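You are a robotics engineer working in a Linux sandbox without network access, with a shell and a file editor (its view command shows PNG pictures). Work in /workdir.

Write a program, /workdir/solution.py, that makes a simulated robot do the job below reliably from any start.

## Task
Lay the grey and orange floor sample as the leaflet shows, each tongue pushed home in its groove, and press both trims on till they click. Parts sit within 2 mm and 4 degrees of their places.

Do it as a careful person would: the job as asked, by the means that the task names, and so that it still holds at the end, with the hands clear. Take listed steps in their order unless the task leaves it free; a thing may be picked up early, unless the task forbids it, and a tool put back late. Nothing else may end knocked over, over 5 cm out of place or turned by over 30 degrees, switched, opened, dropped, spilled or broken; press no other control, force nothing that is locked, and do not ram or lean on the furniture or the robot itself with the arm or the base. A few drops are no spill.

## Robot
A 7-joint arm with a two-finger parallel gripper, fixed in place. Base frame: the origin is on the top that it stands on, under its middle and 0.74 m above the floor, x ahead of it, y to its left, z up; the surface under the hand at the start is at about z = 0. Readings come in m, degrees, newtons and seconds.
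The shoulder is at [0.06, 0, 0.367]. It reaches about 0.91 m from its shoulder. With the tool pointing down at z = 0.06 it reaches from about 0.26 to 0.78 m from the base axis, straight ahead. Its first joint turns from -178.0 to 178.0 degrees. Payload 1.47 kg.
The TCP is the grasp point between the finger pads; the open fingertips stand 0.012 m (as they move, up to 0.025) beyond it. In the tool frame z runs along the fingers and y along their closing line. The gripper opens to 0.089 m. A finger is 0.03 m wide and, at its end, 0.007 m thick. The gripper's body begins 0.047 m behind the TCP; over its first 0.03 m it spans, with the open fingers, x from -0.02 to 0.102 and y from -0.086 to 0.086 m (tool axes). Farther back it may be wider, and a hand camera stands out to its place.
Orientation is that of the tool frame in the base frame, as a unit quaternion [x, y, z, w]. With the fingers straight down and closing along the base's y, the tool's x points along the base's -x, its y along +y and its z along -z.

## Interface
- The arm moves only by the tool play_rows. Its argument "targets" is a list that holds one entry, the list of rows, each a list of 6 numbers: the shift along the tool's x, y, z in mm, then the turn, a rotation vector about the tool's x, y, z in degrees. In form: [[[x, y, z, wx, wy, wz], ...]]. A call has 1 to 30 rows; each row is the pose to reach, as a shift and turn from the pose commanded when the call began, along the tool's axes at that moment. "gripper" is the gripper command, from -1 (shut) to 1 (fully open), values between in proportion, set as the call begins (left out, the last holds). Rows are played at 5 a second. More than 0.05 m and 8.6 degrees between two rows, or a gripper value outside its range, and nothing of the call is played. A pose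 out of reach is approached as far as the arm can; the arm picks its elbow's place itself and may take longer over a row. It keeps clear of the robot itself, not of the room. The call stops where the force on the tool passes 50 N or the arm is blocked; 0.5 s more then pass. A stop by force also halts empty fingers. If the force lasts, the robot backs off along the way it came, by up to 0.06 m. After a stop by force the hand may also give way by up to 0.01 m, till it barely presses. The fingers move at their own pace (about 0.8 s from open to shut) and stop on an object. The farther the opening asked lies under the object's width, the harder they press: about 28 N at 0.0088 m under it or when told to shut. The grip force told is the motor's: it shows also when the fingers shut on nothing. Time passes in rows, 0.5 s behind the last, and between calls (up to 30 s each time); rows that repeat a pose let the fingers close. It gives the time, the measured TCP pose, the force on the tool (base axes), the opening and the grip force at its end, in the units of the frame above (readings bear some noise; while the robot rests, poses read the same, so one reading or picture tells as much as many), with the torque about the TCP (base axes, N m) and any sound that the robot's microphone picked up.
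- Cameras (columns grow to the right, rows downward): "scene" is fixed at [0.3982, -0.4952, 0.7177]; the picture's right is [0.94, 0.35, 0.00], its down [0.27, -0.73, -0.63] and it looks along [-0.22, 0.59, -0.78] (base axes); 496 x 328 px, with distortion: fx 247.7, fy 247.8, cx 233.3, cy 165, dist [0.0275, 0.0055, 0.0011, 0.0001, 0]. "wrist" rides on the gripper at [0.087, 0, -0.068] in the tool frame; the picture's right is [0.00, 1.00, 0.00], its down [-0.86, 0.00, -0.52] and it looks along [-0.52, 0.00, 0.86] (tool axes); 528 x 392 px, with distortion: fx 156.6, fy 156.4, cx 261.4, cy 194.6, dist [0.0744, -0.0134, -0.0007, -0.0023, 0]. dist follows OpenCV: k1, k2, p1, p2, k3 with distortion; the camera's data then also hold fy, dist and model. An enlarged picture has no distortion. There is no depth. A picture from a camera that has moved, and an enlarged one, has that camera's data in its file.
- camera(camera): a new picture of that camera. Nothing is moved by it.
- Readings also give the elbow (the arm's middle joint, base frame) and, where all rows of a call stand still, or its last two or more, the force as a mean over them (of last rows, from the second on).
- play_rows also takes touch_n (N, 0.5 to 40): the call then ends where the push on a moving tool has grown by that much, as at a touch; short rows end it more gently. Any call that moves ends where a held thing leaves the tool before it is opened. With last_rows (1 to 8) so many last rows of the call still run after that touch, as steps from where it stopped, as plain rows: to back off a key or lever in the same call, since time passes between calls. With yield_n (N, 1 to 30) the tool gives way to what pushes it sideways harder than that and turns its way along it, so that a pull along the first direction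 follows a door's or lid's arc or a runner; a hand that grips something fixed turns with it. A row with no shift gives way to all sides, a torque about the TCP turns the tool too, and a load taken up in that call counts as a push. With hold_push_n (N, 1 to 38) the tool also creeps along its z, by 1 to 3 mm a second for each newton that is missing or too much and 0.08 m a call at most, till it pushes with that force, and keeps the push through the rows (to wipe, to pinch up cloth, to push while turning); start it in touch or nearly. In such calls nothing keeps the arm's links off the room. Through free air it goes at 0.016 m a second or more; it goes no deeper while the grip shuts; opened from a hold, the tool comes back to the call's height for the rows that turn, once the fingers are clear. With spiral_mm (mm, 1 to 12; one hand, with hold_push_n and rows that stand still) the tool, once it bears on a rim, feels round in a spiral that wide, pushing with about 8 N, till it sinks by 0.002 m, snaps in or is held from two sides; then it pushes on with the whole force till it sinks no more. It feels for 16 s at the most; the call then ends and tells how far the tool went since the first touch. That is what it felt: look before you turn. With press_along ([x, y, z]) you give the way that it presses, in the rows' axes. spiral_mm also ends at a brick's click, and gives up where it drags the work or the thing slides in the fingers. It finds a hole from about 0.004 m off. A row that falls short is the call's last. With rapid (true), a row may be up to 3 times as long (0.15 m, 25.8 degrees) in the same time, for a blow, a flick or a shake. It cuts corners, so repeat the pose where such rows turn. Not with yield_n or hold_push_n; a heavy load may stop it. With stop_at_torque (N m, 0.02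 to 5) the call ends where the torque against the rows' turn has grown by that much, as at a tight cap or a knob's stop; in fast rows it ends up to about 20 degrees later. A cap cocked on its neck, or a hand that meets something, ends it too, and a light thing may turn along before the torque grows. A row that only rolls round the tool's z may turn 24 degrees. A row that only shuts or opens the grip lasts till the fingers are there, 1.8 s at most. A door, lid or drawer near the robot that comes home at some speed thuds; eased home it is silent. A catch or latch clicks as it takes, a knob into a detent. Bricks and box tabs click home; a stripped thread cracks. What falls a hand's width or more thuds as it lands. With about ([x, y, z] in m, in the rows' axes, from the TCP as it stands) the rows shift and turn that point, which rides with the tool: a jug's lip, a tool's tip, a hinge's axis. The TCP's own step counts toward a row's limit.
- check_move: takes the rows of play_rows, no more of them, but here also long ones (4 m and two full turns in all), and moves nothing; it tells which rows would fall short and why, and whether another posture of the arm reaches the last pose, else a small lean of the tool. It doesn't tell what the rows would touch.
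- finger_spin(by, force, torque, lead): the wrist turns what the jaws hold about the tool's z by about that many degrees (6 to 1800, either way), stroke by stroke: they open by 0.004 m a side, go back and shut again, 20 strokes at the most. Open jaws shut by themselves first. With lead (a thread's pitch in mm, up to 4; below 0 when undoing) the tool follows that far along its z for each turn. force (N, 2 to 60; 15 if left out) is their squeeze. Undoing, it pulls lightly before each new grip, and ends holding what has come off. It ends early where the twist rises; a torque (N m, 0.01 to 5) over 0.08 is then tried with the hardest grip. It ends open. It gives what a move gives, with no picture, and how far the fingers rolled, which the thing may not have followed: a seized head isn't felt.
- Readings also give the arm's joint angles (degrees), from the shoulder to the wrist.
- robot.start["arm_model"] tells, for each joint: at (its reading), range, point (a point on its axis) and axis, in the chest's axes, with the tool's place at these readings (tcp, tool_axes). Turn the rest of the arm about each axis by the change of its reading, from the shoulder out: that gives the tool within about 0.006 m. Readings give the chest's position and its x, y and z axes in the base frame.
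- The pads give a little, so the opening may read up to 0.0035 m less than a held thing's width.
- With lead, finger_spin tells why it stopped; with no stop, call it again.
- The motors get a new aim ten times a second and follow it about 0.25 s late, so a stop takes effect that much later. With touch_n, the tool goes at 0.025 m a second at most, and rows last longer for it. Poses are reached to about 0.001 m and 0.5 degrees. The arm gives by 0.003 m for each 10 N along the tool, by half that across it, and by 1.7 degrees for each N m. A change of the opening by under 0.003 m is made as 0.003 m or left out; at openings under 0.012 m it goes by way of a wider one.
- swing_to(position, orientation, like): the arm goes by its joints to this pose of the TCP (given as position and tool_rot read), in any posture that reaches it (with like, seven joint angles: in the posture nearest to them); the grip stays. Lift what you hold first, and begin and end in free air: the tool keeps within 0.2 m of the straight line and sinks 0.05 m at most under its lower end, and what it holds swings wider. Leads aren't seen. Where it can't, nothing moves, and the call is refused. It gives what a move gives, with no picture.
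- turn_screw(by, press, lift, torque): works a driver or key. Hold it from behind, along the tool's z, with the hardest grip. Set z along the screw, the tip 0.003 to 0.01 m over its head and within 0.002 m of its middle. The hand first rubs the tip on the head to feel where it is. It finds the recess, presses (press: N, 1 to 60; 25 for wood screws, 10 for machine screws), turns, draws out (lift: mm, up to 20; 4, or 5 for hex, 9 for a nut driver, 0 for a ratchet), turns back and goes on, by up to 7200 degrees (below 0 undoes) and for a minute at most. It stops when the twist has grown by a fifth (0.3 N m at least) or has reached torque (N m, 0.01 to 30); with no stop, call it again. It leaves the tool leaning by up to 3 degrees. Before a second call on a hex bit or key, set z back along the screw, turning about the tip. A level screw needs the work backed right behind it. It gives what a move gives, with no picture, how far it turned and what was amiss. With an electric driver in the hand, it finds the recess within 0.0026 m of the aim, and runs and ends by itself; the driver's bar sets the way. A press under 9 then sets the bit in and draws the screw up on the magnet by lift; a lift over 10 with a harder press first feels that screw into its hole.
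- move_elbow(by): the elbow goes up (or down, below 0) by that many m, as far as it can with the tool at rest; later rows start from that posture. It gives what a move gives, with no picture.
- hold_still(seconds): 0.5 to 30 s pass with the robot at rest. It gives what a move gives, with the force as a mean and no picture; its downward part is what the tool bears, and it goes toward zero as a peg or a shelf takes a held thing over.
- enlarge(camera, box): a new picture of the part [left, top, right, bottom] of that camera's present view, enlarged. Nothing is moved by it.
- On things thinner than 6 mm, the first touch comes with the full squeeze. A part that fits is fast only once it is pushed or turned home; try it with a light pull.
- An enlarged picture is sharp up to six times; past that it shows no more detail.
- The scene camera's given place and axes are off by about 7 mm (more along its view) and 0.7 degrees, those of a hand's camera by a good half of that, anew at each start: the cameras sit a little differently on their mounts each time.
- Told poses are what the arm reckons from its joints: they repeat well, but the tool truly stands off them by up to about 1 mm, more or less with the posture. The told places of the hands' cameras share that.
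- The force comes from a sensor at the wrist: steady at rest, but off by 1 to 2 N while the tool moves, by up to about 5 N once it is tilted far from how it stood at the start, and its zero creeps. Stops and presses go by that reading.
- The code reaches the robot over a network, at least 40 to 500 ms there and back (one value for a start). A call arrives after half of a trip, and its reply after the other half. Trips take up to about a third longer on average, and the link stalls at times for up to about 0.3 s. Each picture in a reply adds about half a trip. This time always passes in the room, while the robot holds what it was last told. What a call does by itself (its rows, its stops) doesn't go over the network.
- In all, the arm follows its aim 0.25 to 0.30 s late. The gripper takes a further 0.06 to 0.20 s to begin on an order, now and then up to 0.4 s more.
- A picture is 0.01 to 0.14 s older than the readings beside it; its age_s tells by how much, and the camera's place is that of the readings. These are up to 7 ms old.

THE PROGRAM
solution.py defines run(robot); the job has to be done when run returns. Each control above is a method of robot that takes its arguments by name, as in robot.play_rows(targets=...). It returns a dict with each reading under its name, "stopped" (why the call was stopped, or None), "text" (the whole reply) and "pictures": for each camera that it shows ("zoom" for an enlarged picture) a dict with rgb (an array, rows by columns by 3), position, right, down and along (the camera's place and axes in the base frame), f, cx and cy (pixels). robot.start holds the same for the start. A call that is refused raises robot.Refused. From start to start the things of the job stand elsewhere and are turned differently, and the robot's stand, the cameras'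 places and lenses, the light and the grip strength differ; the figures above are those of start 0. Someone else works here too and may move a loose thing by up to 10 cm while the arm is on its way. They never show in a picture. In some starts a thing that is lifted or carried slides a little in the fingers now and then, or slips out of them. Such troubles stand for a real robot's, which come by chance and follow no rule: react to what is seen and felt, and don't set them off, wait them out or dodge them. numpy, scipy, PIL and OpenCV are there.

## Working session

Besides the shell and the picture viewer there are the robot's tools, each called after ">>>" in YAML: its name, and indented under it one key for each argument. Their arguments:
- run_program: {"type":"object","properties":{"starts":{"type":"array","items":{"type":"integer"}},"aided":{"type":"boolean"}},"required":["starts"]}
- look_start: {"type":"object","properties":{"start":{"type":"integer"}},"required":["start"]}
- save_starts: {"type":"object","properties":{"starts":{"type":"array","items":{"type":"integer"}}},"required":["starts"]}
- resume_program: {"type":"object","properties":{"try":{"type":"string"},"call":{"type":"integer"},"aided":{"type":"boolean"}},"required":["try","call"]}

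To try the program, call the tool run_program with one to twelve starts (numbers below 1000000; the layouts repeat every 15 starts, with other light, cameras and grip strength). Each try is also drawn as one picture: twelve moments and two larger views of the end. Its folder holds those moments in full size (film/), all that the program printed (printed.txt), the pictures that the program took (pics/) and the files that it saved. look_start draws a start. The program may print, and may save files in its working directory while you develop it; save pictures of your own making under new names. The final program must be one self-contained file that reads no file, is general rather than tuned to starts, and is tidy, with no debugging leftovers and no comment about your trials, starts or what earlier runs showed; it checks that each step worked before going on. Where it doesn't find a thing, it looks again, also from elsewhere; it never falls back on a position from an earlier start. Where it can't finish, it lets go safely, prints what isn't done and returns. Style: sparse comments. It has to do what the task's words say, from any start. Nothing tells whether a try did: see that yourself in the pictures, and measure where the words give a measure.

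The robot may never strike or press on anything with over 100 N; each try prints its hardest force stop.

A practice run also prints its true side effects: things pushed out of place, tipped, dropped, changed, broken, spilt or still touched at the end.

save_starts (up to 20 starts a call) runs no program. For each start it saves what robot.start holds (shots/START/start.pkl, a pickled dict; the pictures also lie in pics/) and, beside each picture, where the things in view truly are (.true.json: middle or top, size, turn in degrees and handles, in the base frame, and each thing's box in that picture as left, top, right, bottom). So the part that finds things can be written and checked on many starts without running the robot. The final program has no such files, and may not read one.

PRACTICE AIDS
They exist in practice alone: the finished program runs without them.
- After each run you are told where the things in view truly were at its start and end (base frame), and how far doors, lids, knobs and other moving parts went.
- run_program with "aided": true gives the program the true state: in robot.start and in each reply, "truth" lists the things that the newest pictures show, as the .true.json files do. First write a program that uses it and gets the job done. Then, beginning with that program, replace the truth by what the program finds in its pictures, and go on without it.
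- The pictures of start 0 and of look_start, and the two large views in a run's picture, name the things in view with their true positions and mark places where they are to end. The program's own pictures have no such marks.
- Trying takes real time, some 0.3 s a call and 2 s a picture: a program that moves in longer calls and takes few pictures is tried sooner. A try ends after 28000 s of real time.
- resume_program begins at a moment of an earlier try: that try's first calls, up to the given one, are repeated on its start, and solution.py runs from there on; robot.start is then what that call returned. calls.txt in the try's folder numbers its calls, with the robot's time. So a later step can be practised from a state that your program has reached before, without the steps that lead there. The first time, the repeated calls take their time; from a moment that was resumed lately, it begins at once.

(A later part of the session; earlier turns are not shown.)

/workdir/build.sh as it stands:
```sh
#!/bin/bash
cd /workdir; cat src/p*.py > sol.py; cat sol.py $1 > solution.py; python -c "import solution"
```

```bash
cd /workdir && ./build.sh && cmp sol.py best_sol_032.py; cmp sol.py solution.py; wc -l sol.py && sed -n 1,420p sol.py
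```

```text
1328 sol.py
"""Lays the floor blocks as the leaflet shows and clicks both trims on.

Poses are 4x4 matrices; lengths are in metres, angles in degrees. A part's origin is the
middle of its top face. The board's fence, and a block's tongues, lie on its -x and +y sides.
"""
from itertools import product

import cv2
import numpy as np
from numpy.linalg import inv, norm
from scipy.spatial.transform import Rotation

PATTERN = (("orange", "orange", "grey"), ("grey", "orange", "orange"), ("grey", "grey", "orange"))
SIDE, THICK, TONGUE = 0.054, 0.014, 0.003
SIZES = {"orange": (SIDE, SIDE), "grey": (SIDE, SIDE), "short": (0.186, 0.024), "long": (0.210, 0.024)}
HOLES = {"short": 0.075, "long": 0.090}
TONES = {"orange": (0, 1.0, 0.2), "grey": (0, -1.5, -3.0)}
GRAIN = {"orange": 0.018, "grey": 0.03}
NAMES = {"orange": "orange block", "grey": "grey block", "short": "short trim", "long": "long trim"}
TRAY_Z, BOARD_Z, PIN_Z, FLOOR_Z, CARRY_Z = 0.004, 0.020, 0.031, 0.034, 0.048
TOPS = (TRAY_Z + THICK, FLOOR_Z, FLOOR_Z + THICK)
SHOULDER = np.array([0.06, 0.0, 0.367])
WRIST, FINGER = 0.247, 0.007
LOW, HIGH = 0.09, 0.34
GUARD = 12


class Trouble(Exception):
    """A step did not work; it may be tried again."""


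class GiveUp(Exception):
    """The job cannot be finished."""


# ---------------------------------------------------------------- geometry

def frame(x=0.0, y=0.0, z=0.0, yaw=0.0):
    c, s = np.cos(np.radians(yaw)), np.sin(np.radians(yaw))
    return np.array([[c, -s, 0, x], [s, c, 0, y], [0, 0, 1, z], [0, 0, 0, 1]])


def twist(v):
    """Pose (or poses) from a shift and a rotation vector."""
    v = np.asarray(v, float)
    T = np.zeros(v.shape[:-1] + (4, 4))
    T[..., :3, :3] = Rotation.from_rotvec(v[..., 3:], degrees=True).as_matrix()
    T[..., :3, 3], T[..., 3, 3] = v[..., :3], 1
    return T


def untwist(T):
    return np.r_[T[:3, 3], Rotation.from_matrix(T[:3, :3]).as_rotvec(degrees=True)]


def apply(T, points):
    return np.asarray(points, float) @ T[:3, :3].T + T[:3, 3]


def wrap(angle, period=360):
    return (angle + period / 2) % period - period / 2


def bearing(v):
    return np.degrees(np.arctan2(v[1], v[0]))


def unit(angle):
    return frame(yaw=angle)[:3, 0]


def gap(A, B):
    """Distance and angle between two poses."""
    d = untwist(inv(A) @ B)
    return norm(d[:3]), norm(d[3:])


def corners(xs, ys, zs):
    return np.array(list(product(xs, ys, zs)), float)


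def outline(kind):
    a, b = np.array(SIZES[kind]) / 2
    return corners((-a, a), (-b, b), (0, -THICK))


def hand(point, heading, lean=0.0):
    """Tool pointing down, camera toward heading, fingers tipped toward heading by lean."""
    return frame(*point, heading) @ np.diag([1.0, -1, -1, 1]) @ twist([0, 0, 0, 0, lean, 0])


def fingertip(opening):
    """How far the fingertips stand beyond the TCP."""
    return np.interp(opening, [0, 0.024, 0.040, 0.057, 0.066, 0.089],
                     [0.0242, 0.0249, 0.0240, 0.0214, 0.0196, 0.0120])


def stance(point, heading, lean, opening, depth):
    """Tool pose whose fingers reach depth below point, with the part of them below it centred on it."""
    T = hand(point, heading, lean)
    T[:3, 3] += np.clip(0.00042 * lean, -0.01, 0.01) * unit(heading) - fingertip(opening) * T[:3, 2]
    T[2, 3] += 0.015 * abs(np.sin(np.radians(lean))) - depth
    return T


def polar(T):
    """Azimuth and radius of the wrist, TCP height, roll against the azimuth, and tilt."""
    wrist = T[:3, 3] - WRIST * T[:3, 2] - SHOULDER
    heading = bearing(T[:3, 1]) + 90
    tilt = untwist(inv(hand((0, 0, 0), heading)) @ T)[3:]
    return np.r_[bearing(wrist), norm(wrist[:2]), T[2, 3], wrap(heading - bearing(wrist)), tilt]


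def unpolar(c):
    T = hand((0, 0, c[2]), c[0] + c[3]) @ twist(np.r_[0, 0, 0, c[4:]])
    T[:2, 3] = (SHOULDER + c[1] * unit(c[0]) + WRIST * T[:3, 2])[:2]
    return T


# ---------------------------------------------------------------- arm

def box_distance(points, low, high):
    d = np.maximum(np.subtract(low, points), points - np.asarray(high))
    return norm(np.maximum(d, 0), axis=-1) + np.minimum(d.max(axis=-1), 0)


def post_distance(points, x, y, radius, top):
    return np.maximum(np.hypot(points[:, 0] - x, points[:, 1] - y) - radius, points[:, 2] - top)


def hand_balls(opening):
    """Spheres (x, y, z, radius) that cover the hand and wrist; the first six are the fingers."""
    half = opening / 2
    balls = [(x, s * (half + 0.004), 0.012, 0.01) for x in (-0.007, 0.007) for s in (-1, 1)]
    for y, z, radius in ((half + 0.01, -0.014, 0.017), (0.55 * half + 0.04, -0.05, 0.024),
                         (0.022, -0.08, 0.034), (0.02, -0.125, 0.038)):
        balls += [(0, -y, z, radius), (0, y, z, radius)]
    return balls + [(0.087, 0, -0.072, 0.024), (0.055, 0, -0.1, 0.015), (-0.045, 0, -0.095, 0.028),
                    (0, 0, -0.17, 0.048), (0, 0, -0.22, 0.052), (0, 0, -0.27, 0.06)]


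def thinned(poses, count):
    return [poses[i] for i in np.unique(np.linspace(0, len(poses) - 1, count).round().astype(int))]


def cheapest(options, count):
    return sorted((o for o in options if np.isfinite(o[0])), key=lambda o: o[0])[:count]


class Arm:
    """Moves the tool along paths that keep clear of the stand and the leaflet."""

    def __init__(self, robot):
        self.robot = robot
        self.leaflet = None
        self.load = None
        self.clicked = False
        self.read(robot.start)

    def read(self, reply):
        self.reply = reply
        self.pose = frame(*reply["position"])
        self.pose[:3, :3] = Rotation.from_quat(reply["tool_rot"]).as_matrix()
        self.opening, self.joints = reply["opening"], reply["joint angles"]
        self.clicked |= any(word in str(reply.get("heard")) for word in ("snap", "click"))
        return reply

    def rows(self, poses):
        return [[(untwist(inv(self.pose) @ T) * [1000, 1000, 1000, 1, 1, 1]).tolist() for T in poses]]

    def play(self, poses, opening=None, **options):
        """Plays the poses; returns why it stopped, or None."""
        if opening is not None:
            options["gripper"] = float(np.clip(opening / 0.0889 * 2 - 1, -1, 1))
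        for i in range(0, len(poses), 20):
            stopped = self.read(self.robot.play_rows(targets=self.rows(poses[i:i + 20]), **options))["stopped"]
            if stopped:
                return stopped
        return None

    def grip(self, opening):
        self.play([self.pose], opening)

    @staticmethod
    def line(start, goal, step):
        d = untwist(inv(start) @ goal)
        n = int(max(1, np.ceil(norm(d[:3]) / step), np.ceil(norm(d[3:]) / 7.5)))
        return [start @ twist(d * (i + 1) / n) for i in range(n)]

    def settle(self, goal, stopped):
        if not stopped and 0.0006 < gap(self.pose, goal)[0] < 0.015:
            stopped = self.play(self.line(self.pose, goal, 0.01))
        distance, angle = gap(self.pose, goal)
        if stopped or distance > 0.003 or angle > 2:
            raise Trouble(stopped or "the arm fell short of its goal")

    def slide(self, goal, step, **options):
        self.settle(goal, self.play(self.line(self.pose, goal, step), **options))

    def rise(self, height, step=0.015):
        self.slide(frame(z=height) @ self.pose, step)

    def feel(self, goal, force=4.0, step=0.002, creep=0.004):
        """Goes straight toward goal, slowest at the end; tells whether it touched something."""
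        d = untwist(inv(self.pose) @ goal)
        near = self.pose @ twist(d * max(0, 1 - creep / max(norm(d[:3]), 1e-6)))
        return bool(self.play(self.line(self.pose, near, step) + self.line(near, goal, 0.001), touch_n=force))

    def press(self, goal, *args, **options):
        """Feels toward goal, again after each touch, till it gets no farther; returns what is left."""
        for _ in range(4):
            left = gap(self.pose, goal)[0]
            if not self.feel(goal, *args, **options) or gap(self.pose, goal)[0] > left - 0.0008:
                break
        return gap(self.pose, goal)[0]

    def distance(self, points):
        """From each point to the stand, the arm's base or the leaflet."""
        distance = np.min([box_distance(points, (-0.14, -0.135, 0.07), (0.14, 0.21, 0.1)),
                           post_distance(points, 0, 0, 0.12, 0.1), post_distance(points, 0.06, 0, 0.065, 0.45),
                           post_distance(points, -0.11, 0.17, 0.05, 2)], axis=0)
        if self.leaflet is not None:
            local = apply(inv(self.leaflet), points)
            distance = np.minimum(distance, np.maximum(box_distance(local, (-0.21, 0, -1), (0.21, 0.2, 0.27)),
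                                                       local @ [0, -0.866, 0.5]))
        return distance

    def spare(self, T, opening, load):
        """Room to spare at a tool pose: outer reach, inner reach, roll, obstacles, table."""
        c = polar(T)
        inward = -unit(c[0]) + T[:3, 2] * (unit(c[0]) @ T[:3, 2])
        joint = T[:3, 3] - WRIST * T[:3, 2] + 0.076 * inward / norm(inward)
        balls = np.array(hand_balls(opening))
        points, radii = apply(T, balls[:, :3]), balls[:, 3]
        table = (points[6:, 2] - radii[6:]).min() - FLOOR_Z
        points, radii = np.vstack([points, joint]), np.r_[radii, 0.06]
        if load is not None:
            kind, held = load
            rim = outline(kind)[::2] - [0, 0, THICK / 2]
            rim = np.concatenate([np.linspace(rim[i], rim[i + 2], 9) for i in (0, 1)])
            points, radii = np.vstack([points, apply(T @ held, rim)]), np.r_[radii, [THICK / 2] * len(rim)]
        return np.array([0.645 - norm(joint - SHOULDER), c[1] - 0.195, (172 - abs(c[3])) / 1000,
                         (self.distance(points) - radii).min(), 3 * table])

    def strain(self, T, opening, load=None):
        """0 for an easy pose, growing as the room to spare shrinks, and infinite without any."""
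        spare = self.spare(T, opening, load)
        if spare.min() < 0:
            return np.inf
        cost = (np.maximum(0, 1 - spare / [0.03, 0.04, 0.04, 0.04, 0.03]) ** 2).sum()
        radius, roll = polar(T)[[1, 3]]
        cost += max(0, abs(roll) - 70) / 100 * (0.3 + max(0, 0.42 - radius) / 0.15)
        if self.leaflet is not None:
            camera = apply(inv(self.leaflet) @ T, (0.087, 0, -0.072))
            cost += 0.5 * (camera[1] > -0.025 and camera[2] < 0.14)
        return cost

    def here(self):
        c = polar(self.pose)
        roll = -self.joints[6] - wrap(self.joints[4], 180)
        c[3] = roll + wrap(c[3] - roll)
        return c

    def turn_cost(self, T):
        return abs(polar(T)[3] - self.here()[3]) / 900

    def routes(self, a, b, floor, opening, load):
        """Clear paths between two polar poses that cross over at TCP height floor or higher."""
        need = np.minimum(0.012, np.minimum(*(self.spare(unpolar(c), opening, load) for c in (a, b))) - 0.002)
        need[2] = -1
        for height, radius in product((floor, floor + 0.07, max(floor, HIGH)), (None, 0.32, 0.42, 0.25, 0.52)):
            way = np.array([a, a, a, b, b, b])
            way[1:5, 2] = np.maximum(way[1:5, 2], height)
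            if radius:
                way[2:4, 1] = radius
            poses = []
            for c, d in zip(way, np.diff(way, axis=0)):
                tilt = norm(d[4:])
                length = norm([np.radians(d[0]) * (c[1] + max(0, d[1])), d[1], d[2]])
                turn = abs(d[0] + d[3]) + tilt
                length += WRIST * np.radians(tilt + turn * np.radians(norm(c[4:]) + tilt))
                n = int(np.ceil(max(length / 0.03, turn / 7.5) - 1e-6))
                poses += [unpolar(c + d * (i + 1) / n) for i in range(n)]
            if all((self.spare(T, opening, load) >= need).all() for T in poses):
                yield poses or [unpolar(b)]

    def can_follow(self, poses):
        try:
            return not self.robot.check_move(targets=self.rows(poses)).get("would fall short")
        except self.robot.Refused:
            return False

    def travel(self, goal, floor, opening=None, then=(), checked=True):
        """Goes to goal if the arm can follow a clear path there and on through the poses then."""
        width = self.opening if opening is None else max(opening, self.opening)
        for _, poses in zip(range(3), self.routes(self.here(), polar(goal), floor, width, self.load)):
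            if not checked or self.can_follow(thinned(poses, 30 - len(then)) + list(then)):
                self.follow(poses, opening, len(poses) if checked else 3)
                return True
        return False

    def follow(self, poses, opening, stride):
        """Plays a path; where it comes down among the things, it goes slowly and stops at a touch."""
        brisk = max((i for i, T in enumerate([self.pose] + poses) if T[2, 3] > LOW - 0.001), default=len(poses))
        for i in range(0, brisk, stride):
            part = poses[i:brisk][:stride]
            self.settle(part[-1], self.play(part, opening))
        if poses[brisk:]:
            self.settle(poses[-1], self.play(poses[brisk:], opening, touch_n=GUARD))

    def travel_to_best(self, options, floor, opening=None):
        """Options are (cost, goal, later poses, ...); goes to the cheapest that works and returns it."""
        options = cheapest(options, 10)
        for stage in ("as it is", "unwound", "step by step"):
            if stage == "unwound" and options and not self.load:
                self.unwind()
            for option in options:
                worth_trying = stage != "as it is" or option[0] < options[0][0] + 0.9
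                if worth_trying and self.travel(option[1], floor, opening, option[2], stage != "step by step"):
                    return option
        raise Trouble("no way to reach the spot")

    def twisted(self):
        return abs(self.joints[2]) > 90 or abs(self.joints[4]) > 100

    def swing(self, T, like):
        turn = Rotation.from_matrix(T[:3, :3]).as_quat().tolist()
        self.read(self.robot.swing_to(position=T[:3, 3].tolist(), orientation=turn, like=[float(a) for a in like]))

    def tuck_elbow(self):
        """With the tool at rest, brings an elbow that has drifted sideways back in line, away from walls."""
        for _ in range(4):
            c, joints = self.here(), np.array(self.joints)
            if self.twisted() or abs((self.reply["elbow"] - SHOULDER) @ unit(c[0] + 90)) < 0.04:
                return
            change = ([c[0], 0, 0, 0, 0, 0, -c[3]] - joints) * [1, 0, 1, 0, 1, 0, 1]
            try:
                self.swing(self.pose, joints + change * min(1, 30 / abs(change).max()))
            except self.robot.Refused:
                return

    def unwind(self):
        """Puts the arm into its plain posture, high up where the upper arm stands upright."""
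        c = self.here()
        c[1:3] = 0.43, HIGH + 0.05
        try:
            self.travel(unpolar(c), 0.1, checked=False)
        except Trouble:
            if self.reply["stopped"]:
                raise
        if self.pose[2, 3] < HIGH - 0.04:
            raise Trouble("the arm cannot rise")
        self.swing(unpolar(np.r_[c[0], 0.475, c[2], 0, 0, 0, 0]), (c[0], 0, 0, 108, 0, 72, 0))


# ---------------------------------------------------------------- pictures

def camera_pose(picture):
    T = frame(*picture["position"])
    axes = np.array([picture["right"], picture["down"], picture["along"]]).T
    T[:3, :3] = Rotation.from_matrix(axes).as_matrix()
    return T


def hand_boxes(opening):
    half, tip = opening / 2, fingertip(opening)
    boxes = [corners((-0.036, 0.036), (-0.058, 0.058), (-0.07, -0.045))]
    for s in (-1, 1):
        boxes += [corners((-0.016, 0.016), (s * (half - 0.001), s * (half + 0.009)), (tip - 0.012, tip + 0.001)),
                  corners((-0.017, 0.017), (s * (half - 0.001), s * (half + 0.02)), (-0.03, tip - 0.008)),
                  corners((-0.017, 0.017), (s * 0.01, s * 0.09), (-0.07, -0.02))]
    return boxes


class View:
    """An undistorted picture as log brightness and two colour differences."""

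    def __init__(self, picture, mount):
        self.told = camera_pose(picture)
        self.pose = self.told @ mount
        self.f, self.centre = picture["f"], np.array([picture["cx"], picture["cy"]])
        r, g, b = cv2.split(np.log(np.asarray(picture["rgb"], np.float32) + 8))
        self.image = cv2.merge([(r + g + b) / 3, 1.5 * (r - g), g - b])
        self.hidden = np.zeros(r.shape, np.uint8)
        self.layers = {}

    def pixels(self, local):
        return self.f * local[..., :2] / np.maximum(local[..., 2:], 1e-3) + self.centre

    def project(self, points):
        return self.pixels(apply(inv(self.pose), points))

    def hide(self, points):
        hull = cv2.convexHull(np.clip(self.project(points), -3e4, 3e4).astype(np.int32))
        cv2.fillConvexPoly(self.hidden, hull, 1)
        cv2.polylines(self.hidden, [hull], True, 1, 7)
        self.layers = {}

    def layer(self, blur):
        level = round(2 * np.log2(np.clip(blur, 0.7, 16)))
        if level not in self.layers:
            self.layers[level] = cv2.GaussianBlur(self.image, (0, 0), 2 ** (level / 2))
            self.layers[level][self.hidden > 0] = np.nan
        return self.layers[level]

    def sample(self, pixels, blur=1.0):
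        """Picture values at these pixels; NaN where nothing is seen."""
        grid = np.clip(pixels, -9, 3000).astype(np.float32).reshape(len(pixels), -1, 2)
        values = cv2.remap(self.layer(blur), grid, None, cv2.INTER_LINEAR, borderValue=(np.nan,) * 3)
        return values.reshape(pixels.shape[:-1] + (3,))

    def colour(self, points):
        values = self.sample(self.project(points))
        values = values[np.isfinite(values[:, 0])]
        return np.median(values, axis=0) if 3 * len(values) > len(points) else np.full(3, np.nan)

    def scale(self, point):
        """Pixels to a metre, at this point."""
        return self.f / max(apply(inv(self.pose), point)[2], 0.03)
```

```bash
cd /workdir && sed -n 420,850p sol.py
```

```text
    def lines(self, edges, poses):
        """End pixels of a model's edges at each of its poses, and their inward normals."""
        local = inv(self.pose) @ poses
        ends = edges["ends"].copy()
        eye, run = inv(local[0])[:3, 3] - ends[:, 0], ends[:, 1] - ends[:, 0]
        ends[..., 2] -= (edges["drop"] * (eye[:, 0] * run[:, 1] > eye[:, 1] * run[:, 0]))[:, None]
        ends = ends.reshape(-1, 3) @ local[:, :3, :3].transpose(0, 2, 1) + local[:, None, :3, 3]
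        ends = self.pixels(ends).reshape(len(poses), -1, 2, 2)
        run = ends[:, :, 1] - ends[:, :, 0]
        return ends, run[..., ::-1] * [1, -1] / (norm(run, axis=-1, keepdims=True) + 1e-6)

    def steps(self, ends, inward, tone, blur):
        """Size of the colour step across each line, counted along tone where that is not zero."""
        along = ends[:, :, :1] + np.linspace(0.06, 0.94, 7)[:, None] * (ends[:, :, 1:] - ends[:, :, :1])
        side = inward[:, :, None] * blur
        step = (self.sample(along + side, blur) - self.sample(along - side, blur)).mean(axis=2)
        return np.where(tone.any(axis=-1), np.maximum((step * tone).sum(axis=-1), 0), norm(step, axis=-1))

    def match(self, edges, poses, blur=None):
        """From 0 to 1, how clearly each edge shows at each pose; NaN where it is out of sight."""
        ends, inward = self.lines(edges, poses)
        if blur is None:
            blur = np.clip(0.4 * np.median((ends[:, :, 0] * inward[0]).sum(axis=-1).std(axis=0)), 1, 16)
        return clearness(self.steps(ends, inward, edges["tone"], blur))

    def marks(self, edges, T, reach):
        """For each edge: a pixel on the clearest step nearby, the normal, and a weight."""
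        ends, inward = self.lines(edges, T[None])
        offsets = np.linspace(-reach, reach, 25)
        size = self.steps(ends + offsets[:, None, None, None] * inward[:, :, None], inward, edges["tone"], 1)
        size = np.where(np.isfinite(size).all(axis=0), size, 0)
        peak = size.argmax(axis=0)
        near = np.maximum(size - 0.75 * size.max(axis=0), 1e-9) * (abs(offsets[:, None] - offsets[peak]) < 1.5)
        shift = offsets @ near / near.sum(axis=0)
        weight = clearness(size.max(axis=0)) ** 2 * (peak % 24 != 0)
        return ends[0].mean(axis=1) + shift[:, None] * inward[0], inward[0], weight


def clearness(step):
    return step / (step + 0.15)


def edge_run(start, end, count, drop=0.0, tone=(0, 0, 0)):
    """An edge cut into pieces, its inside on the left. Seen from outside it shows lower by drop."""
    points = np.linspace(start, end, count + 1)
    edges = np.zeros(count, [("ends", float, (2, 3)), ("drop", float), ("tone", np.float32, 3)])
    edges["ends"], edges["drop"], edges["tone"] = np.stack([points[:-1], points[1:]], axis=1), drop, tone
    return edges


def box_edges(a, b, inset, counts, drop=0.0, tone=(0, 0, 0), x=0.0):
    """The -y, +x, +y and -x sides of a level rectangle."""
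    c, d = a - inset, b - inset
    return np.concatenate([edge_run((x - c, -b, 0), (x + c, -b, 0), counts[0], drop, tone),
                           edge_run((x + a, -d, 0), (x + a, d, 0), counts[1], drop, tone),
                           edge_run((x + c, b, 0), (x - c, b, 0), counts[0], drop, tone),
                           edge_run((x - a, d, 0), (x - a, -d, 0), counts[1], drop, tone)])


def part_edges(kind):
    a, b = np.array(SIZES[kind]) / 2
    if kind in TONES:
        return box_edges(a, b, 0.002, (2, 2), 0.0035, TONES[kind])
    holes = [box_edges(0.0034, 0.0034, 0.0016, (1, 1), 0, (-1, 0, 0), s * HOLES[kind]) for s in (-1, 1)]
    return np.concatenate([box_edges(a, b, 0.002, (4, 2))] + holes)


def laid_edges(kind):
    """The edges of a part in its place that stand free of its neighbours."""
    edges = part_edges(kind)
    return edges[:4] if kind in TONES else edges


def board_edges(count, laid=()):
    """The fence and the board's open sides, less what the parts laid so far cover."""
    dark, grey, light, z = (-0.75, -0.35, -0.55), (-0.3, -0.55, -0.75), (1, 0, 0), FLOOR_Z
    edges = np.concatenate([edge_run((-0.12, 0.117, z), (-0.12, -0.063, z), count, THICK, grey),
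                            edge_run((0.063, 0.12, z), (-0.117, 0.12, z), count, THICK, grey),
                            edge_run((0.12, -0.117, BOARD_Z), (0.12, 0.117, BOARD_Z), count, 0, light),
                            edge_run((-0.117, -0.12, BOARD_Z), (0.117, -0.12, BOARD_Z), count, 0, light),
                            edge_run((-0.096, -0.063, z), (-0.096, 0.09, z), count, THICK, dark),
                            edge_run((-0.09, 0.096, z), (0.063, 0.096, z), count, THICK, dark),
                            edge_run((-0.118, -0.066, z), (-0.098, -0.066, z), 1, THICK, dark),
                            edge_run((0.066, 0.098, z), (0.066, 0.118, z), 1, THICK, dark)])
    for kind, place in laid:
        near = abs(apply(inv(place), edges["ends"])[..., :2]) < np.array(SIZES[kind]) / 2 + 0.005
        edges = edges[~near.all(axis=2).any(axis=1)]
    return edges


def leaflet_edges():
    """The sheet, from the middle of its foot; the first six pieces are the foot."""
    pale, top = (0.4, -0.55, -0.7), np.array([0, 0.1525, 0.265])
    left, right = np.array([-0.21, 0, 0]), np.array([0.21, 0, 0])
    return np.concatenate([edge_run(left, right, 6, tone=pale), edge_run(right, right + 0.6 * top, 4),
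                           edge_run(left + 0.6 * top, left, 4)])


def sweep(view, edges, centre, half, period, cell, count):
    """Searches the level plane through centre for a flat model; gives the likeliest poses."""
    ends = edges["ends"][..., :2]
    extent = norm(ends, axis=-1).max()
    n, pad = int(half / cell), int(extent / cell) + 2
    size, found = 2 * (n + pad) + 1, []
    lens = np.array([[view.f, 0, view.centre[0]], [0, view.f, view.centre[1]], [0, 0, 1]])
    grid = np.array([[cell, 0, -cell * (n + pad)], [0, cell, -cell * (n + pad)], [0, 0, 0], [0, 0, 1]])
    image = view.layer(0.6 * cell * view.scale(centre))
    for yaw in np.linspace(0, period, int(period / np.degrees(1.6 * cell / extent)) + 1, endpoint=False):
        plane = frame(*centre, yaw) @ grid
        top = cv2.warpPerspective(image, lens @ (inv(view.pose) @ plane)[:3], (size, size),
                                  flags=cv2.INTER_LINEAR | cv2.WARP_INVERSE_MAP, borderValue=(np.nan,) * 3)
        slopes = [np.nan_to_num(cv2.Sobel(top, -1, i, 1 - i, ksize=1), copy=False) for i in (0, 1)]
        score = 0
        for (a, b), tone in zip(ends / cell, edges["tone"]):
            axis = int(abs(b - a).argmax())
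            x, y = np.round((a + b) / 2).astype(int) + pad
            length = int(abs(b - a)[axis]) | 1
            step = cv2.blur(slopes[axis], (1, length) if axis else (length, 1))[y:y + 2 * n + 1, x:x + 2 * n + 1]
            if tone.any():
                height = np.maximum(step @ (tone * np.float32(np.sign((b - a)[axis]) * (1 - 2 * axis))), 0)
            else:
                height = np.sqrt((step * step) @ np.ones(3, np.float32))
            score = score + np.log(clearness(height) + 0.1)
        rows, cols = np.nonzero(score == cv2.dilate(score, np.ones((9, 9))))
        for i in np.argsort(-score[rows, cols])[:count]:
            found.append((score[rows[i], cols[i]], frame(*(plane @ [cols[i] + pad, rows[i] + pad, 1])[:3], yaw)))
    best = []
    for _, T in sorted(found, key=lambda f: -f[0]):
        if len(best) < count and all(norm(T[:3, 3] - B[:3, 3]) > 0.012 or
                                     abs(wrap(bearing(T[:, 0]) - bearing(B[:, 0]), period)) > 25 for B in best):
            best.append(T)
    return best


def climb(views, edges, guess, spread, rounds=9, crowd=240):
    """Cross-entropy search near guess; spread is the doubt along and about the model's own axes."""
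    random = np.random.default_rng(0)
    mean, cover = np.zeros(6), np.eye(6)
    for _ in range(rounds):
        tries = random.multivariate_normal(mean, cover, crowd)
        tries[0] = mean
        poses = guess @ twist(tries * spread)
        score = np.mean([np.nan_to_num(v.match(edges, poses), nan=0.2).mean(axis=1) for v in views], axis=0)
        elite = tries[np.argsort(0.002 * (tries ** 2).sum(axis=1) - score)[:crowd // 10]]
        mean, cover = elite.mean(axis=0), 0.75 * np.cov(elite.T) + 0.25 * cover
    return guess @ twist(mean * spread)


def polish(views, edges, poses, place, spread):
    """Robust least squares for the x with which place(view, x) meets the edges seen near poses."""
    spread = np.asarray(spread, float)
    x, probes = np.zeros(len(spread)), np.vstack([np.zeros(len(spread)), 0.01 * np.eye(len(spread))])
    for reach in (4.0, 3.0, 2.5):
        marks = [view.marks(edges, T, reach) for view, T in zip(views, poses)]
        weight = np.concatenate([m[2] for m in marks])
        for _ in range(5):
            misses = np.hstack([((view.lines(edges, place(view, (x + probes) * spread))[0].mean(axis=2) - pixel)
                                 * normal).sum(axis=-1) for view, (pixel, normal, _) in zip(views, marks)])
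            miss, slope = misses[0], (misses[1:] - misses[0]) / 0.01
            typical = max(0.5, 2 * np.median(np.r_[0, abs(miss[weight > 0.02])]))
            trust = slope * weight / (1 + (miss / typical) ** 2)
            x = x - np.linalg.solve(trust @ slope.T + 0.1 * np.eye(len(x)), trust @ miss + 0.1 * x)
        poses = [place(view, x * spread) for view in views]
    return x * spread


def fit(views, edges, guess, spread):
    rough = climb(views, edges, guess, spread)
    return guess @ twist(polish(views, edges, [rough] * len(views), lambda view, x: guess @ twist(x), spread))


def support(views, edges, T, width=0.001):
    """How clearly each edge shows, as a mean over the pictures that see it."""
    seen = np.array([v.match(edges, T[None], max(1, width * v.scale(T[:3, 3])))[0] for v in views])
    return np.nansum(seen, axis=0) / np.maximum(np.isfinite(seen).sum(axis=0), 1)


def flat(shift, turn, lift=0.0):
    return [shift, shift, lift, 0, 0, turn]


def merit(views, edges, T, width=0.001):
    return np.exp(np.log(support(views, edges, T, width) + 0.1).mean()) - 0.1


def in_sight(view, edges, T):
    """How clearly each edge shows that is in sight; nothing counts where too few are."""
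    seen = view.match(edges, T[None], max(1, 0.0007 * view.scale(T[:3, 3])))[0]
    return seen[np.isfinite(seen)] if np.isfinite(seen).sum() >= 3 else np.zeros(1)


def seen_merit(view, edges, T):
    return np.exp(np.log(in_sight(view, edges, T) + 0.1).mean()) - 0.1


def most_show(view, edges, T):
    """The clearness that most of the edges in sight reach."""
    return np.percentile(in_sight(view, edges, T), 45)


def board_colours(view, board):
    """Colours of the board's wood and of its fence."""
    run = np.linspace(-0.055, 0.055, 12)
    wood = np.vstack([corners(run, [-0.113], [BOARD_Z]), corners([0.108], run, [BOARD_Z])])
    fence = np.vstack([corners([-0.108], run, [FLOOR_Z]), corners(run, [0.108], [FLOOR_Z])])
    return view.colour(apply(board, wood)), view.colour(apply(board, fence))


def find_board(view, centre, half, laid=()):
    """The likeliest pose of the board, with its merit."""
    edges, found = board_edges(3, laid), []
    for T in sweep(view, edges, (*centre[:2], 0.026), half, 360, 0.005, 6):
        T = climb([view], edges, frame(z=-0.026) @ T, flat(0.005, 2, 0.004))
        wood, fence = board_colours(view, T)
        if (wood - fence > [0.1, 0.08, 0.1]).all():
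            found.append((merit([view], edges, T, 0.003), T))
    return max(found, key=lambda f: f[0], default=(0, None))


def calibrate(views, board):
    """Finds the wrist camera's true seat on its mount and the board's pose together."""
    def place(view, x):
        return view.pose @ inv(view.told @ twist(x[..., :6])) @ board @ twist(x[..., 6:])

    edges = board_edges(6)
    poses = [climb([view], edges, board, [0.004, 0.004, 0.003, 0.2, 0.2, 0.8]) for view in views]
    x = polish(views, edges, poses, place, [0.003, 0.003, 0.005, 0.5, 0.5, 0.5, *flat(0.01, 2)])
    return twist(x[:6]), board @ twist(x[6:])


def find_leaflet(views, board):
    """The likeliest pose of the leaflet's foot, with its merit."""
    edges, found = leaflet_edges(), []
    for view in views:
        for T in sweep(view, edges[:6], board[:3, 3], 0.42, 360, 0.007, 12):
            if apply(inv(T), board[:3, 3])[1] < -0.1:
                T = climb(views, edges, T, [0.025, 0.005, 0, 0, 0, 1.5], 7, 120)
                found.append((merit(views, edges, T, 0.003), T))
    return max(found, key=lambda f: f[0], default=(0, None))


def grain(view, T):
    """Above 0 where a block's face is striped along its x axis, below 0 where across it."""
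    run = np.linspace(-0.022, 0.022, 21)
    points = apply(T, corners(run, run, [0])).reshape(21, 21, 3)
    face = view.sample(view.project(points), 0.001 * view.scale(T[:3, 3]))
    if not np.isfinite(face).all():
        return 0.0
    if np.ptp(np.percentile(face[..., 0], (10, 90))) > 0.48 or np.ptp(np.percentile(face[..., 1], (3, 97))) > 0.4:
        return 0.0
    along, across = (np.median(abs(profile[2:-2] - (profile[:-4] + profile[4:]) / 2))
                     for profile in (np.median(face[..., 0], axis=axis) for axis in (0, 1)))
    return along - across


def tongue_sign(view, T, wood):
    """Above 0 where a block's wooden tongues show on their proper sides, below 0 where opposite."""
    def woodiness(side, run):
        colour = view.colour(apply(T @ frame(yaw=side), corners((0.0287, 0.0293), run, [-0.0065]))) - wood
        return 0.4 * colour[0] - norm(colour[1:])

    middle, ends = np.linspace(-0.016, 0.016, 9), (-0.025, -0.0235, -0.022, 0.022, 0.0235, 0.025)
    shown = [woodiness(side, middle) - woodiness(side, ends) for side in (180, 90, 0, 270)]
    return np.clip(np.nan_to_num(shown), -0.5, 0.5) @ [1, 1, -1, -1]


def likeness(view, kind, T, wood):
    """From 0 to 1, how well the face at T has a part's colour and grain; wood is the board's colour."""
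    a, b = np.array(SIZES[kind]) / 2 - 0.005
    redness = (view.colour(apply(T, corners(np.linspace(-a, a, 9), (-b, 0, b), [0]))) - wood)[1]
    if not (redness > 0.2 if kind == "orange" else -0.6 < redness < -0.12):
        return 0.0
    return np.clip(grain(view, T) / GRAIN[kind], 0, 1) if kind in TONES else 1.0


def find_parts(view, kind, spot, half, heights, wood, possible):
    """Merits and poses of the parts of a kind round a spot, among the poses that are possible."""
    edges, block, found = part_edges(kind), kind in TONES, []
    for z in heights:
        poses = sweep(view, edges, (*spot[:2], z), half, 90 if block else 180, 0.002, 30)
        for T in [T for T in poses if possible(T)][:10 if block and half > 0.05 else 2]:
            T = fit([view], edges, T, flat(0.002, 2.5 if block else 1, 0.002))
            if block and grain(view, T) < 0:
                T = T @ frame(yaw=90)
            value = merit([view], edges, T, 0.0015) * likeness(view, kind, T, wood)
            if value > (0.3 if block else 0.42):
                found.append((value, T))
    return found


def lie(views, kind, T):
    """Refines a part's pose in full; one that lies all but level is taken to be so."""
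    edges, block = part_edges(kind), kind in TONES
    for _ in views:
        T = fit(views, edges, T, [0.002, 0.002, 0.004, 8, 8 if block else 3, 1.5])
    level = fit(views, edges, frame(*T[:3, 3], bearing(T[:, 0])), flat(0.001, 1, 0.003))
    if T[2, 2] < np.cos(np.radians(3 if block else 1.5)) and merit(views, edges, T) > merit(views, edges, level) + 0.01:
        return T
    rests = np.array([0, TRAY_Z, BOARD_Z, FLOOR_Z]) + THICK
    rest = rests[(abs(rests - level[2, 3]) - [0, 0.001, 0, 0]).argmin()]
    if abs(rest - level[2, 3]) > 0.003:
        return level
    return fit(views, edges, frame(z=rest - level[2, 3]) @ level, flat(0.001, 0.5))


def clutter(view, T, opening):
    """The strongest edges where the two fingers would come down beside a part."""
    spots = [corners(np.linspace(-0.017, 0.017, 12), s * (opening / 2 + np.linspace(0, 0.009, 6)), [-0.006])
             for s in (-1, 1)]
    patch = view.sample(view.project(apply(T, np.reshape(spots, (2, 12, 6, 3)))), 0.0006 * view.scale(T[:3, 3]))
    rises = [np.nan_to_num(norm(np.diff(patch, axis=axis), axis=-1)).reshape(2, -1) for axis in (1, 2)]
    return np.percentile(np.hstack(rises), 95, axis=1).max()


def fit_held(view, kind, T):
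    """The pose of a part in the fingers, its x axis toward the camera; None if it is not clear."""
    edges = part_edges(kind)
    view.hidden[:] = 0
    T = fit([view], edges, T, [0.003, 0.0007, 0.002, 0.5, 3, 0.5])
    return T if seen_merit(view, edges, T) > 0.25 else None


def pushable(kind, place, T):
    """Whether a part lies so on the board that pushing or pressing takes it home."""
    x, y, z = (T - place)[:3, 3]
    turn = abs(wrap(bearing(T[:, 0]) - bearing(place[:, 0]), 360 if kind in TONES else 180))
    if kind not in TONES:
        return np.hypot(x, y) < 0.0035 and abs(z) < 0.004 and turn < 1.5
    return -0.003 < x < 0.025 and -0.025 < y < 0.003 and abs(z) < 0.003 and turn < 8


def seated(place, T, tolerance):
    x, y = (T - place)[:2, 3]
    return x < tolerance and y > -tolerance and abs(T[1, 0]) < 0.025


# ---------------------------------------------------------------- the job

def steps():
    """Each part with its pose on the board, in the leaflet's order."""
    blocks = [(PATTERN[row][col], frame(-0.069 + SIDE * col, 0.069 - SIDE * row, FLOOR_Z))
              for row in range(3) for col in range(3)]
    return blocks + [("short", frame(0.0785, 0.027, FLOOR_Z, 90)), ("long", frame(-0.015, -0.0785, FLOOR_Z))]


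def between_pins(place):
    return place[0, 3] > 0.03 and place[1, 3] < -0.03


def landings(kind, place, turn):
    """Where on the board a part may be set down that is gripped with this turn."""
    if kind not in TONES:
        outward = frame(0.0006, 0) if kind == "short" else frame(0, -0.0006)
        return [outward @ place @ frame(yaw=yaw) for yaw in (0, 180)]
    if between_pins(place):
        return [] if turn % 180 else [place @ frame(0.0053, -0.022, 0, -4)]
    return [place @ (frame(0.022, -0.009) if turn % 180 else frame(0.009, -0.022))]


def square(point, half):
    return point + corners((-half, half), (-half, half), [0])


def overlap(a, b):
    """Whether two sightings (merit, kind, pose) are of the same thing."""
    return norm((a[2] - b[2])[:2, 3]) < 0.02


def level_at(T, z):
    return abs(T[2, 3] - z) < 0.0005 and T[2, 2] > 0.9999


def lowest(kind, T):
    return apply(T, outline(kind))[:, 2].min()


class Job:
    def __init__(self, robot):
        self.robot, self.arm = robot, Arm(robot)
        self.eye = inv(self.arm.pose) @ camera_pose(robot.start["pictures"]["wrist"])
        self.mount = np.eye(4)
        self.board = self.wood = self.source = self.last_held = None
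        self.failures, self.dice = 0, np.random.default_rng(0)
        self.laid, self.stock, self.leads, self.vacant, self.blocked = [], [], [], [], []

    # ------------------------------------------------------------ looking

    def look(self, points=None, camera="wrist"):
        """A picture enlarged to these points, with the hand and its load masked out."""
        arm, lens = self.arm, self.robot.start["pictures"][camera]
        low, high = np.zeros(2), np.array(lens["rgb"].shape[1::-1])
        if points is not None:
            local = apply(inv(arm.pose @ self.eye @ self.mount), points)
            ray = local[:, :2] / np.maximum(local[:, 2:], 0.3 * norm(local, axis=1, keepdims=True))
            r2 = np.minimum((ray ** 2).sum(axis=1, keepdims=True), 3)
            bulge = 1 + lens["dist"][0] * r2 + lens["dist"][1] * r2 ** 2
            pixels = lens["f"] * ray * bulge + [lens["cx"], lens["cy"]]
            low, high = np.clip(pixels.min(axis=0), 0, high - 30), np.clip(pixels.max(axis=0), 30, high)
        reply = self.robot.enlarge(camera=camera, box=[int(v) for v in (*low, *np.ceil(high))])
        view = View(reply["pictures"]["zoom"], self.mount if camera == "wrist" else np.eye(4))
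        if camera == "wrist":
            for box in hand_boxes(arm.opening):
                view.hide(apply(arm.pose, box))
        return view

    def look_at(self, kind, T, margin):
        rim = outline(kind)
        return self.look(apply(T, rim + margin * np.sign(rim) * [1, 1, 0]))

    def look_at_board(self):
        view = self.look(square(apply(self.board, (0, 0, BOARD_Z)), 0.16))
        if self.arm.load:
            kind, held = self.arm.load
            view.hide(apply(self.arm.pose @ held, outline(kind) * [1.12, 1.12, 1]))
        return view

    def cost(self, T, opening, load=None):
        """The arm's strain, a price on straying into unseen room, and some chance after a failure."""
        stray = norm((T[:3, 3] - WRIST * T[:3, 2] - self.board[:3, 3])[:2])
        chance = 0.2 * self.failures * self.dice.random()
        return self.arm.strain(T, opening, load) + 10 * max(0, stray - 0.42) + chance

    def hover(self, point, height, aim=8, side=0.0, roll=None):
        """Brings the wrist camera over point, which then lies aim degrees behind the plumb line."""
        arm, options = self.arm, []
        wanted, weight = (arm.here()[3], 1 / 900) if roll is None else (roll, 1 / 80)
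        for heading, lean, ease in product(range(0, 360, 15), (0, 15, 30), (0, 1, 2)):
            ahead = height * np.tan(np.radians(aim and aim - lean)) - 0.03 * ease
            eye = point + ahead * unit(heading) + side * (1 - ease / 2) * unit(heading + 90)
            T = hand((0, 0, 0), heading, lean)
```

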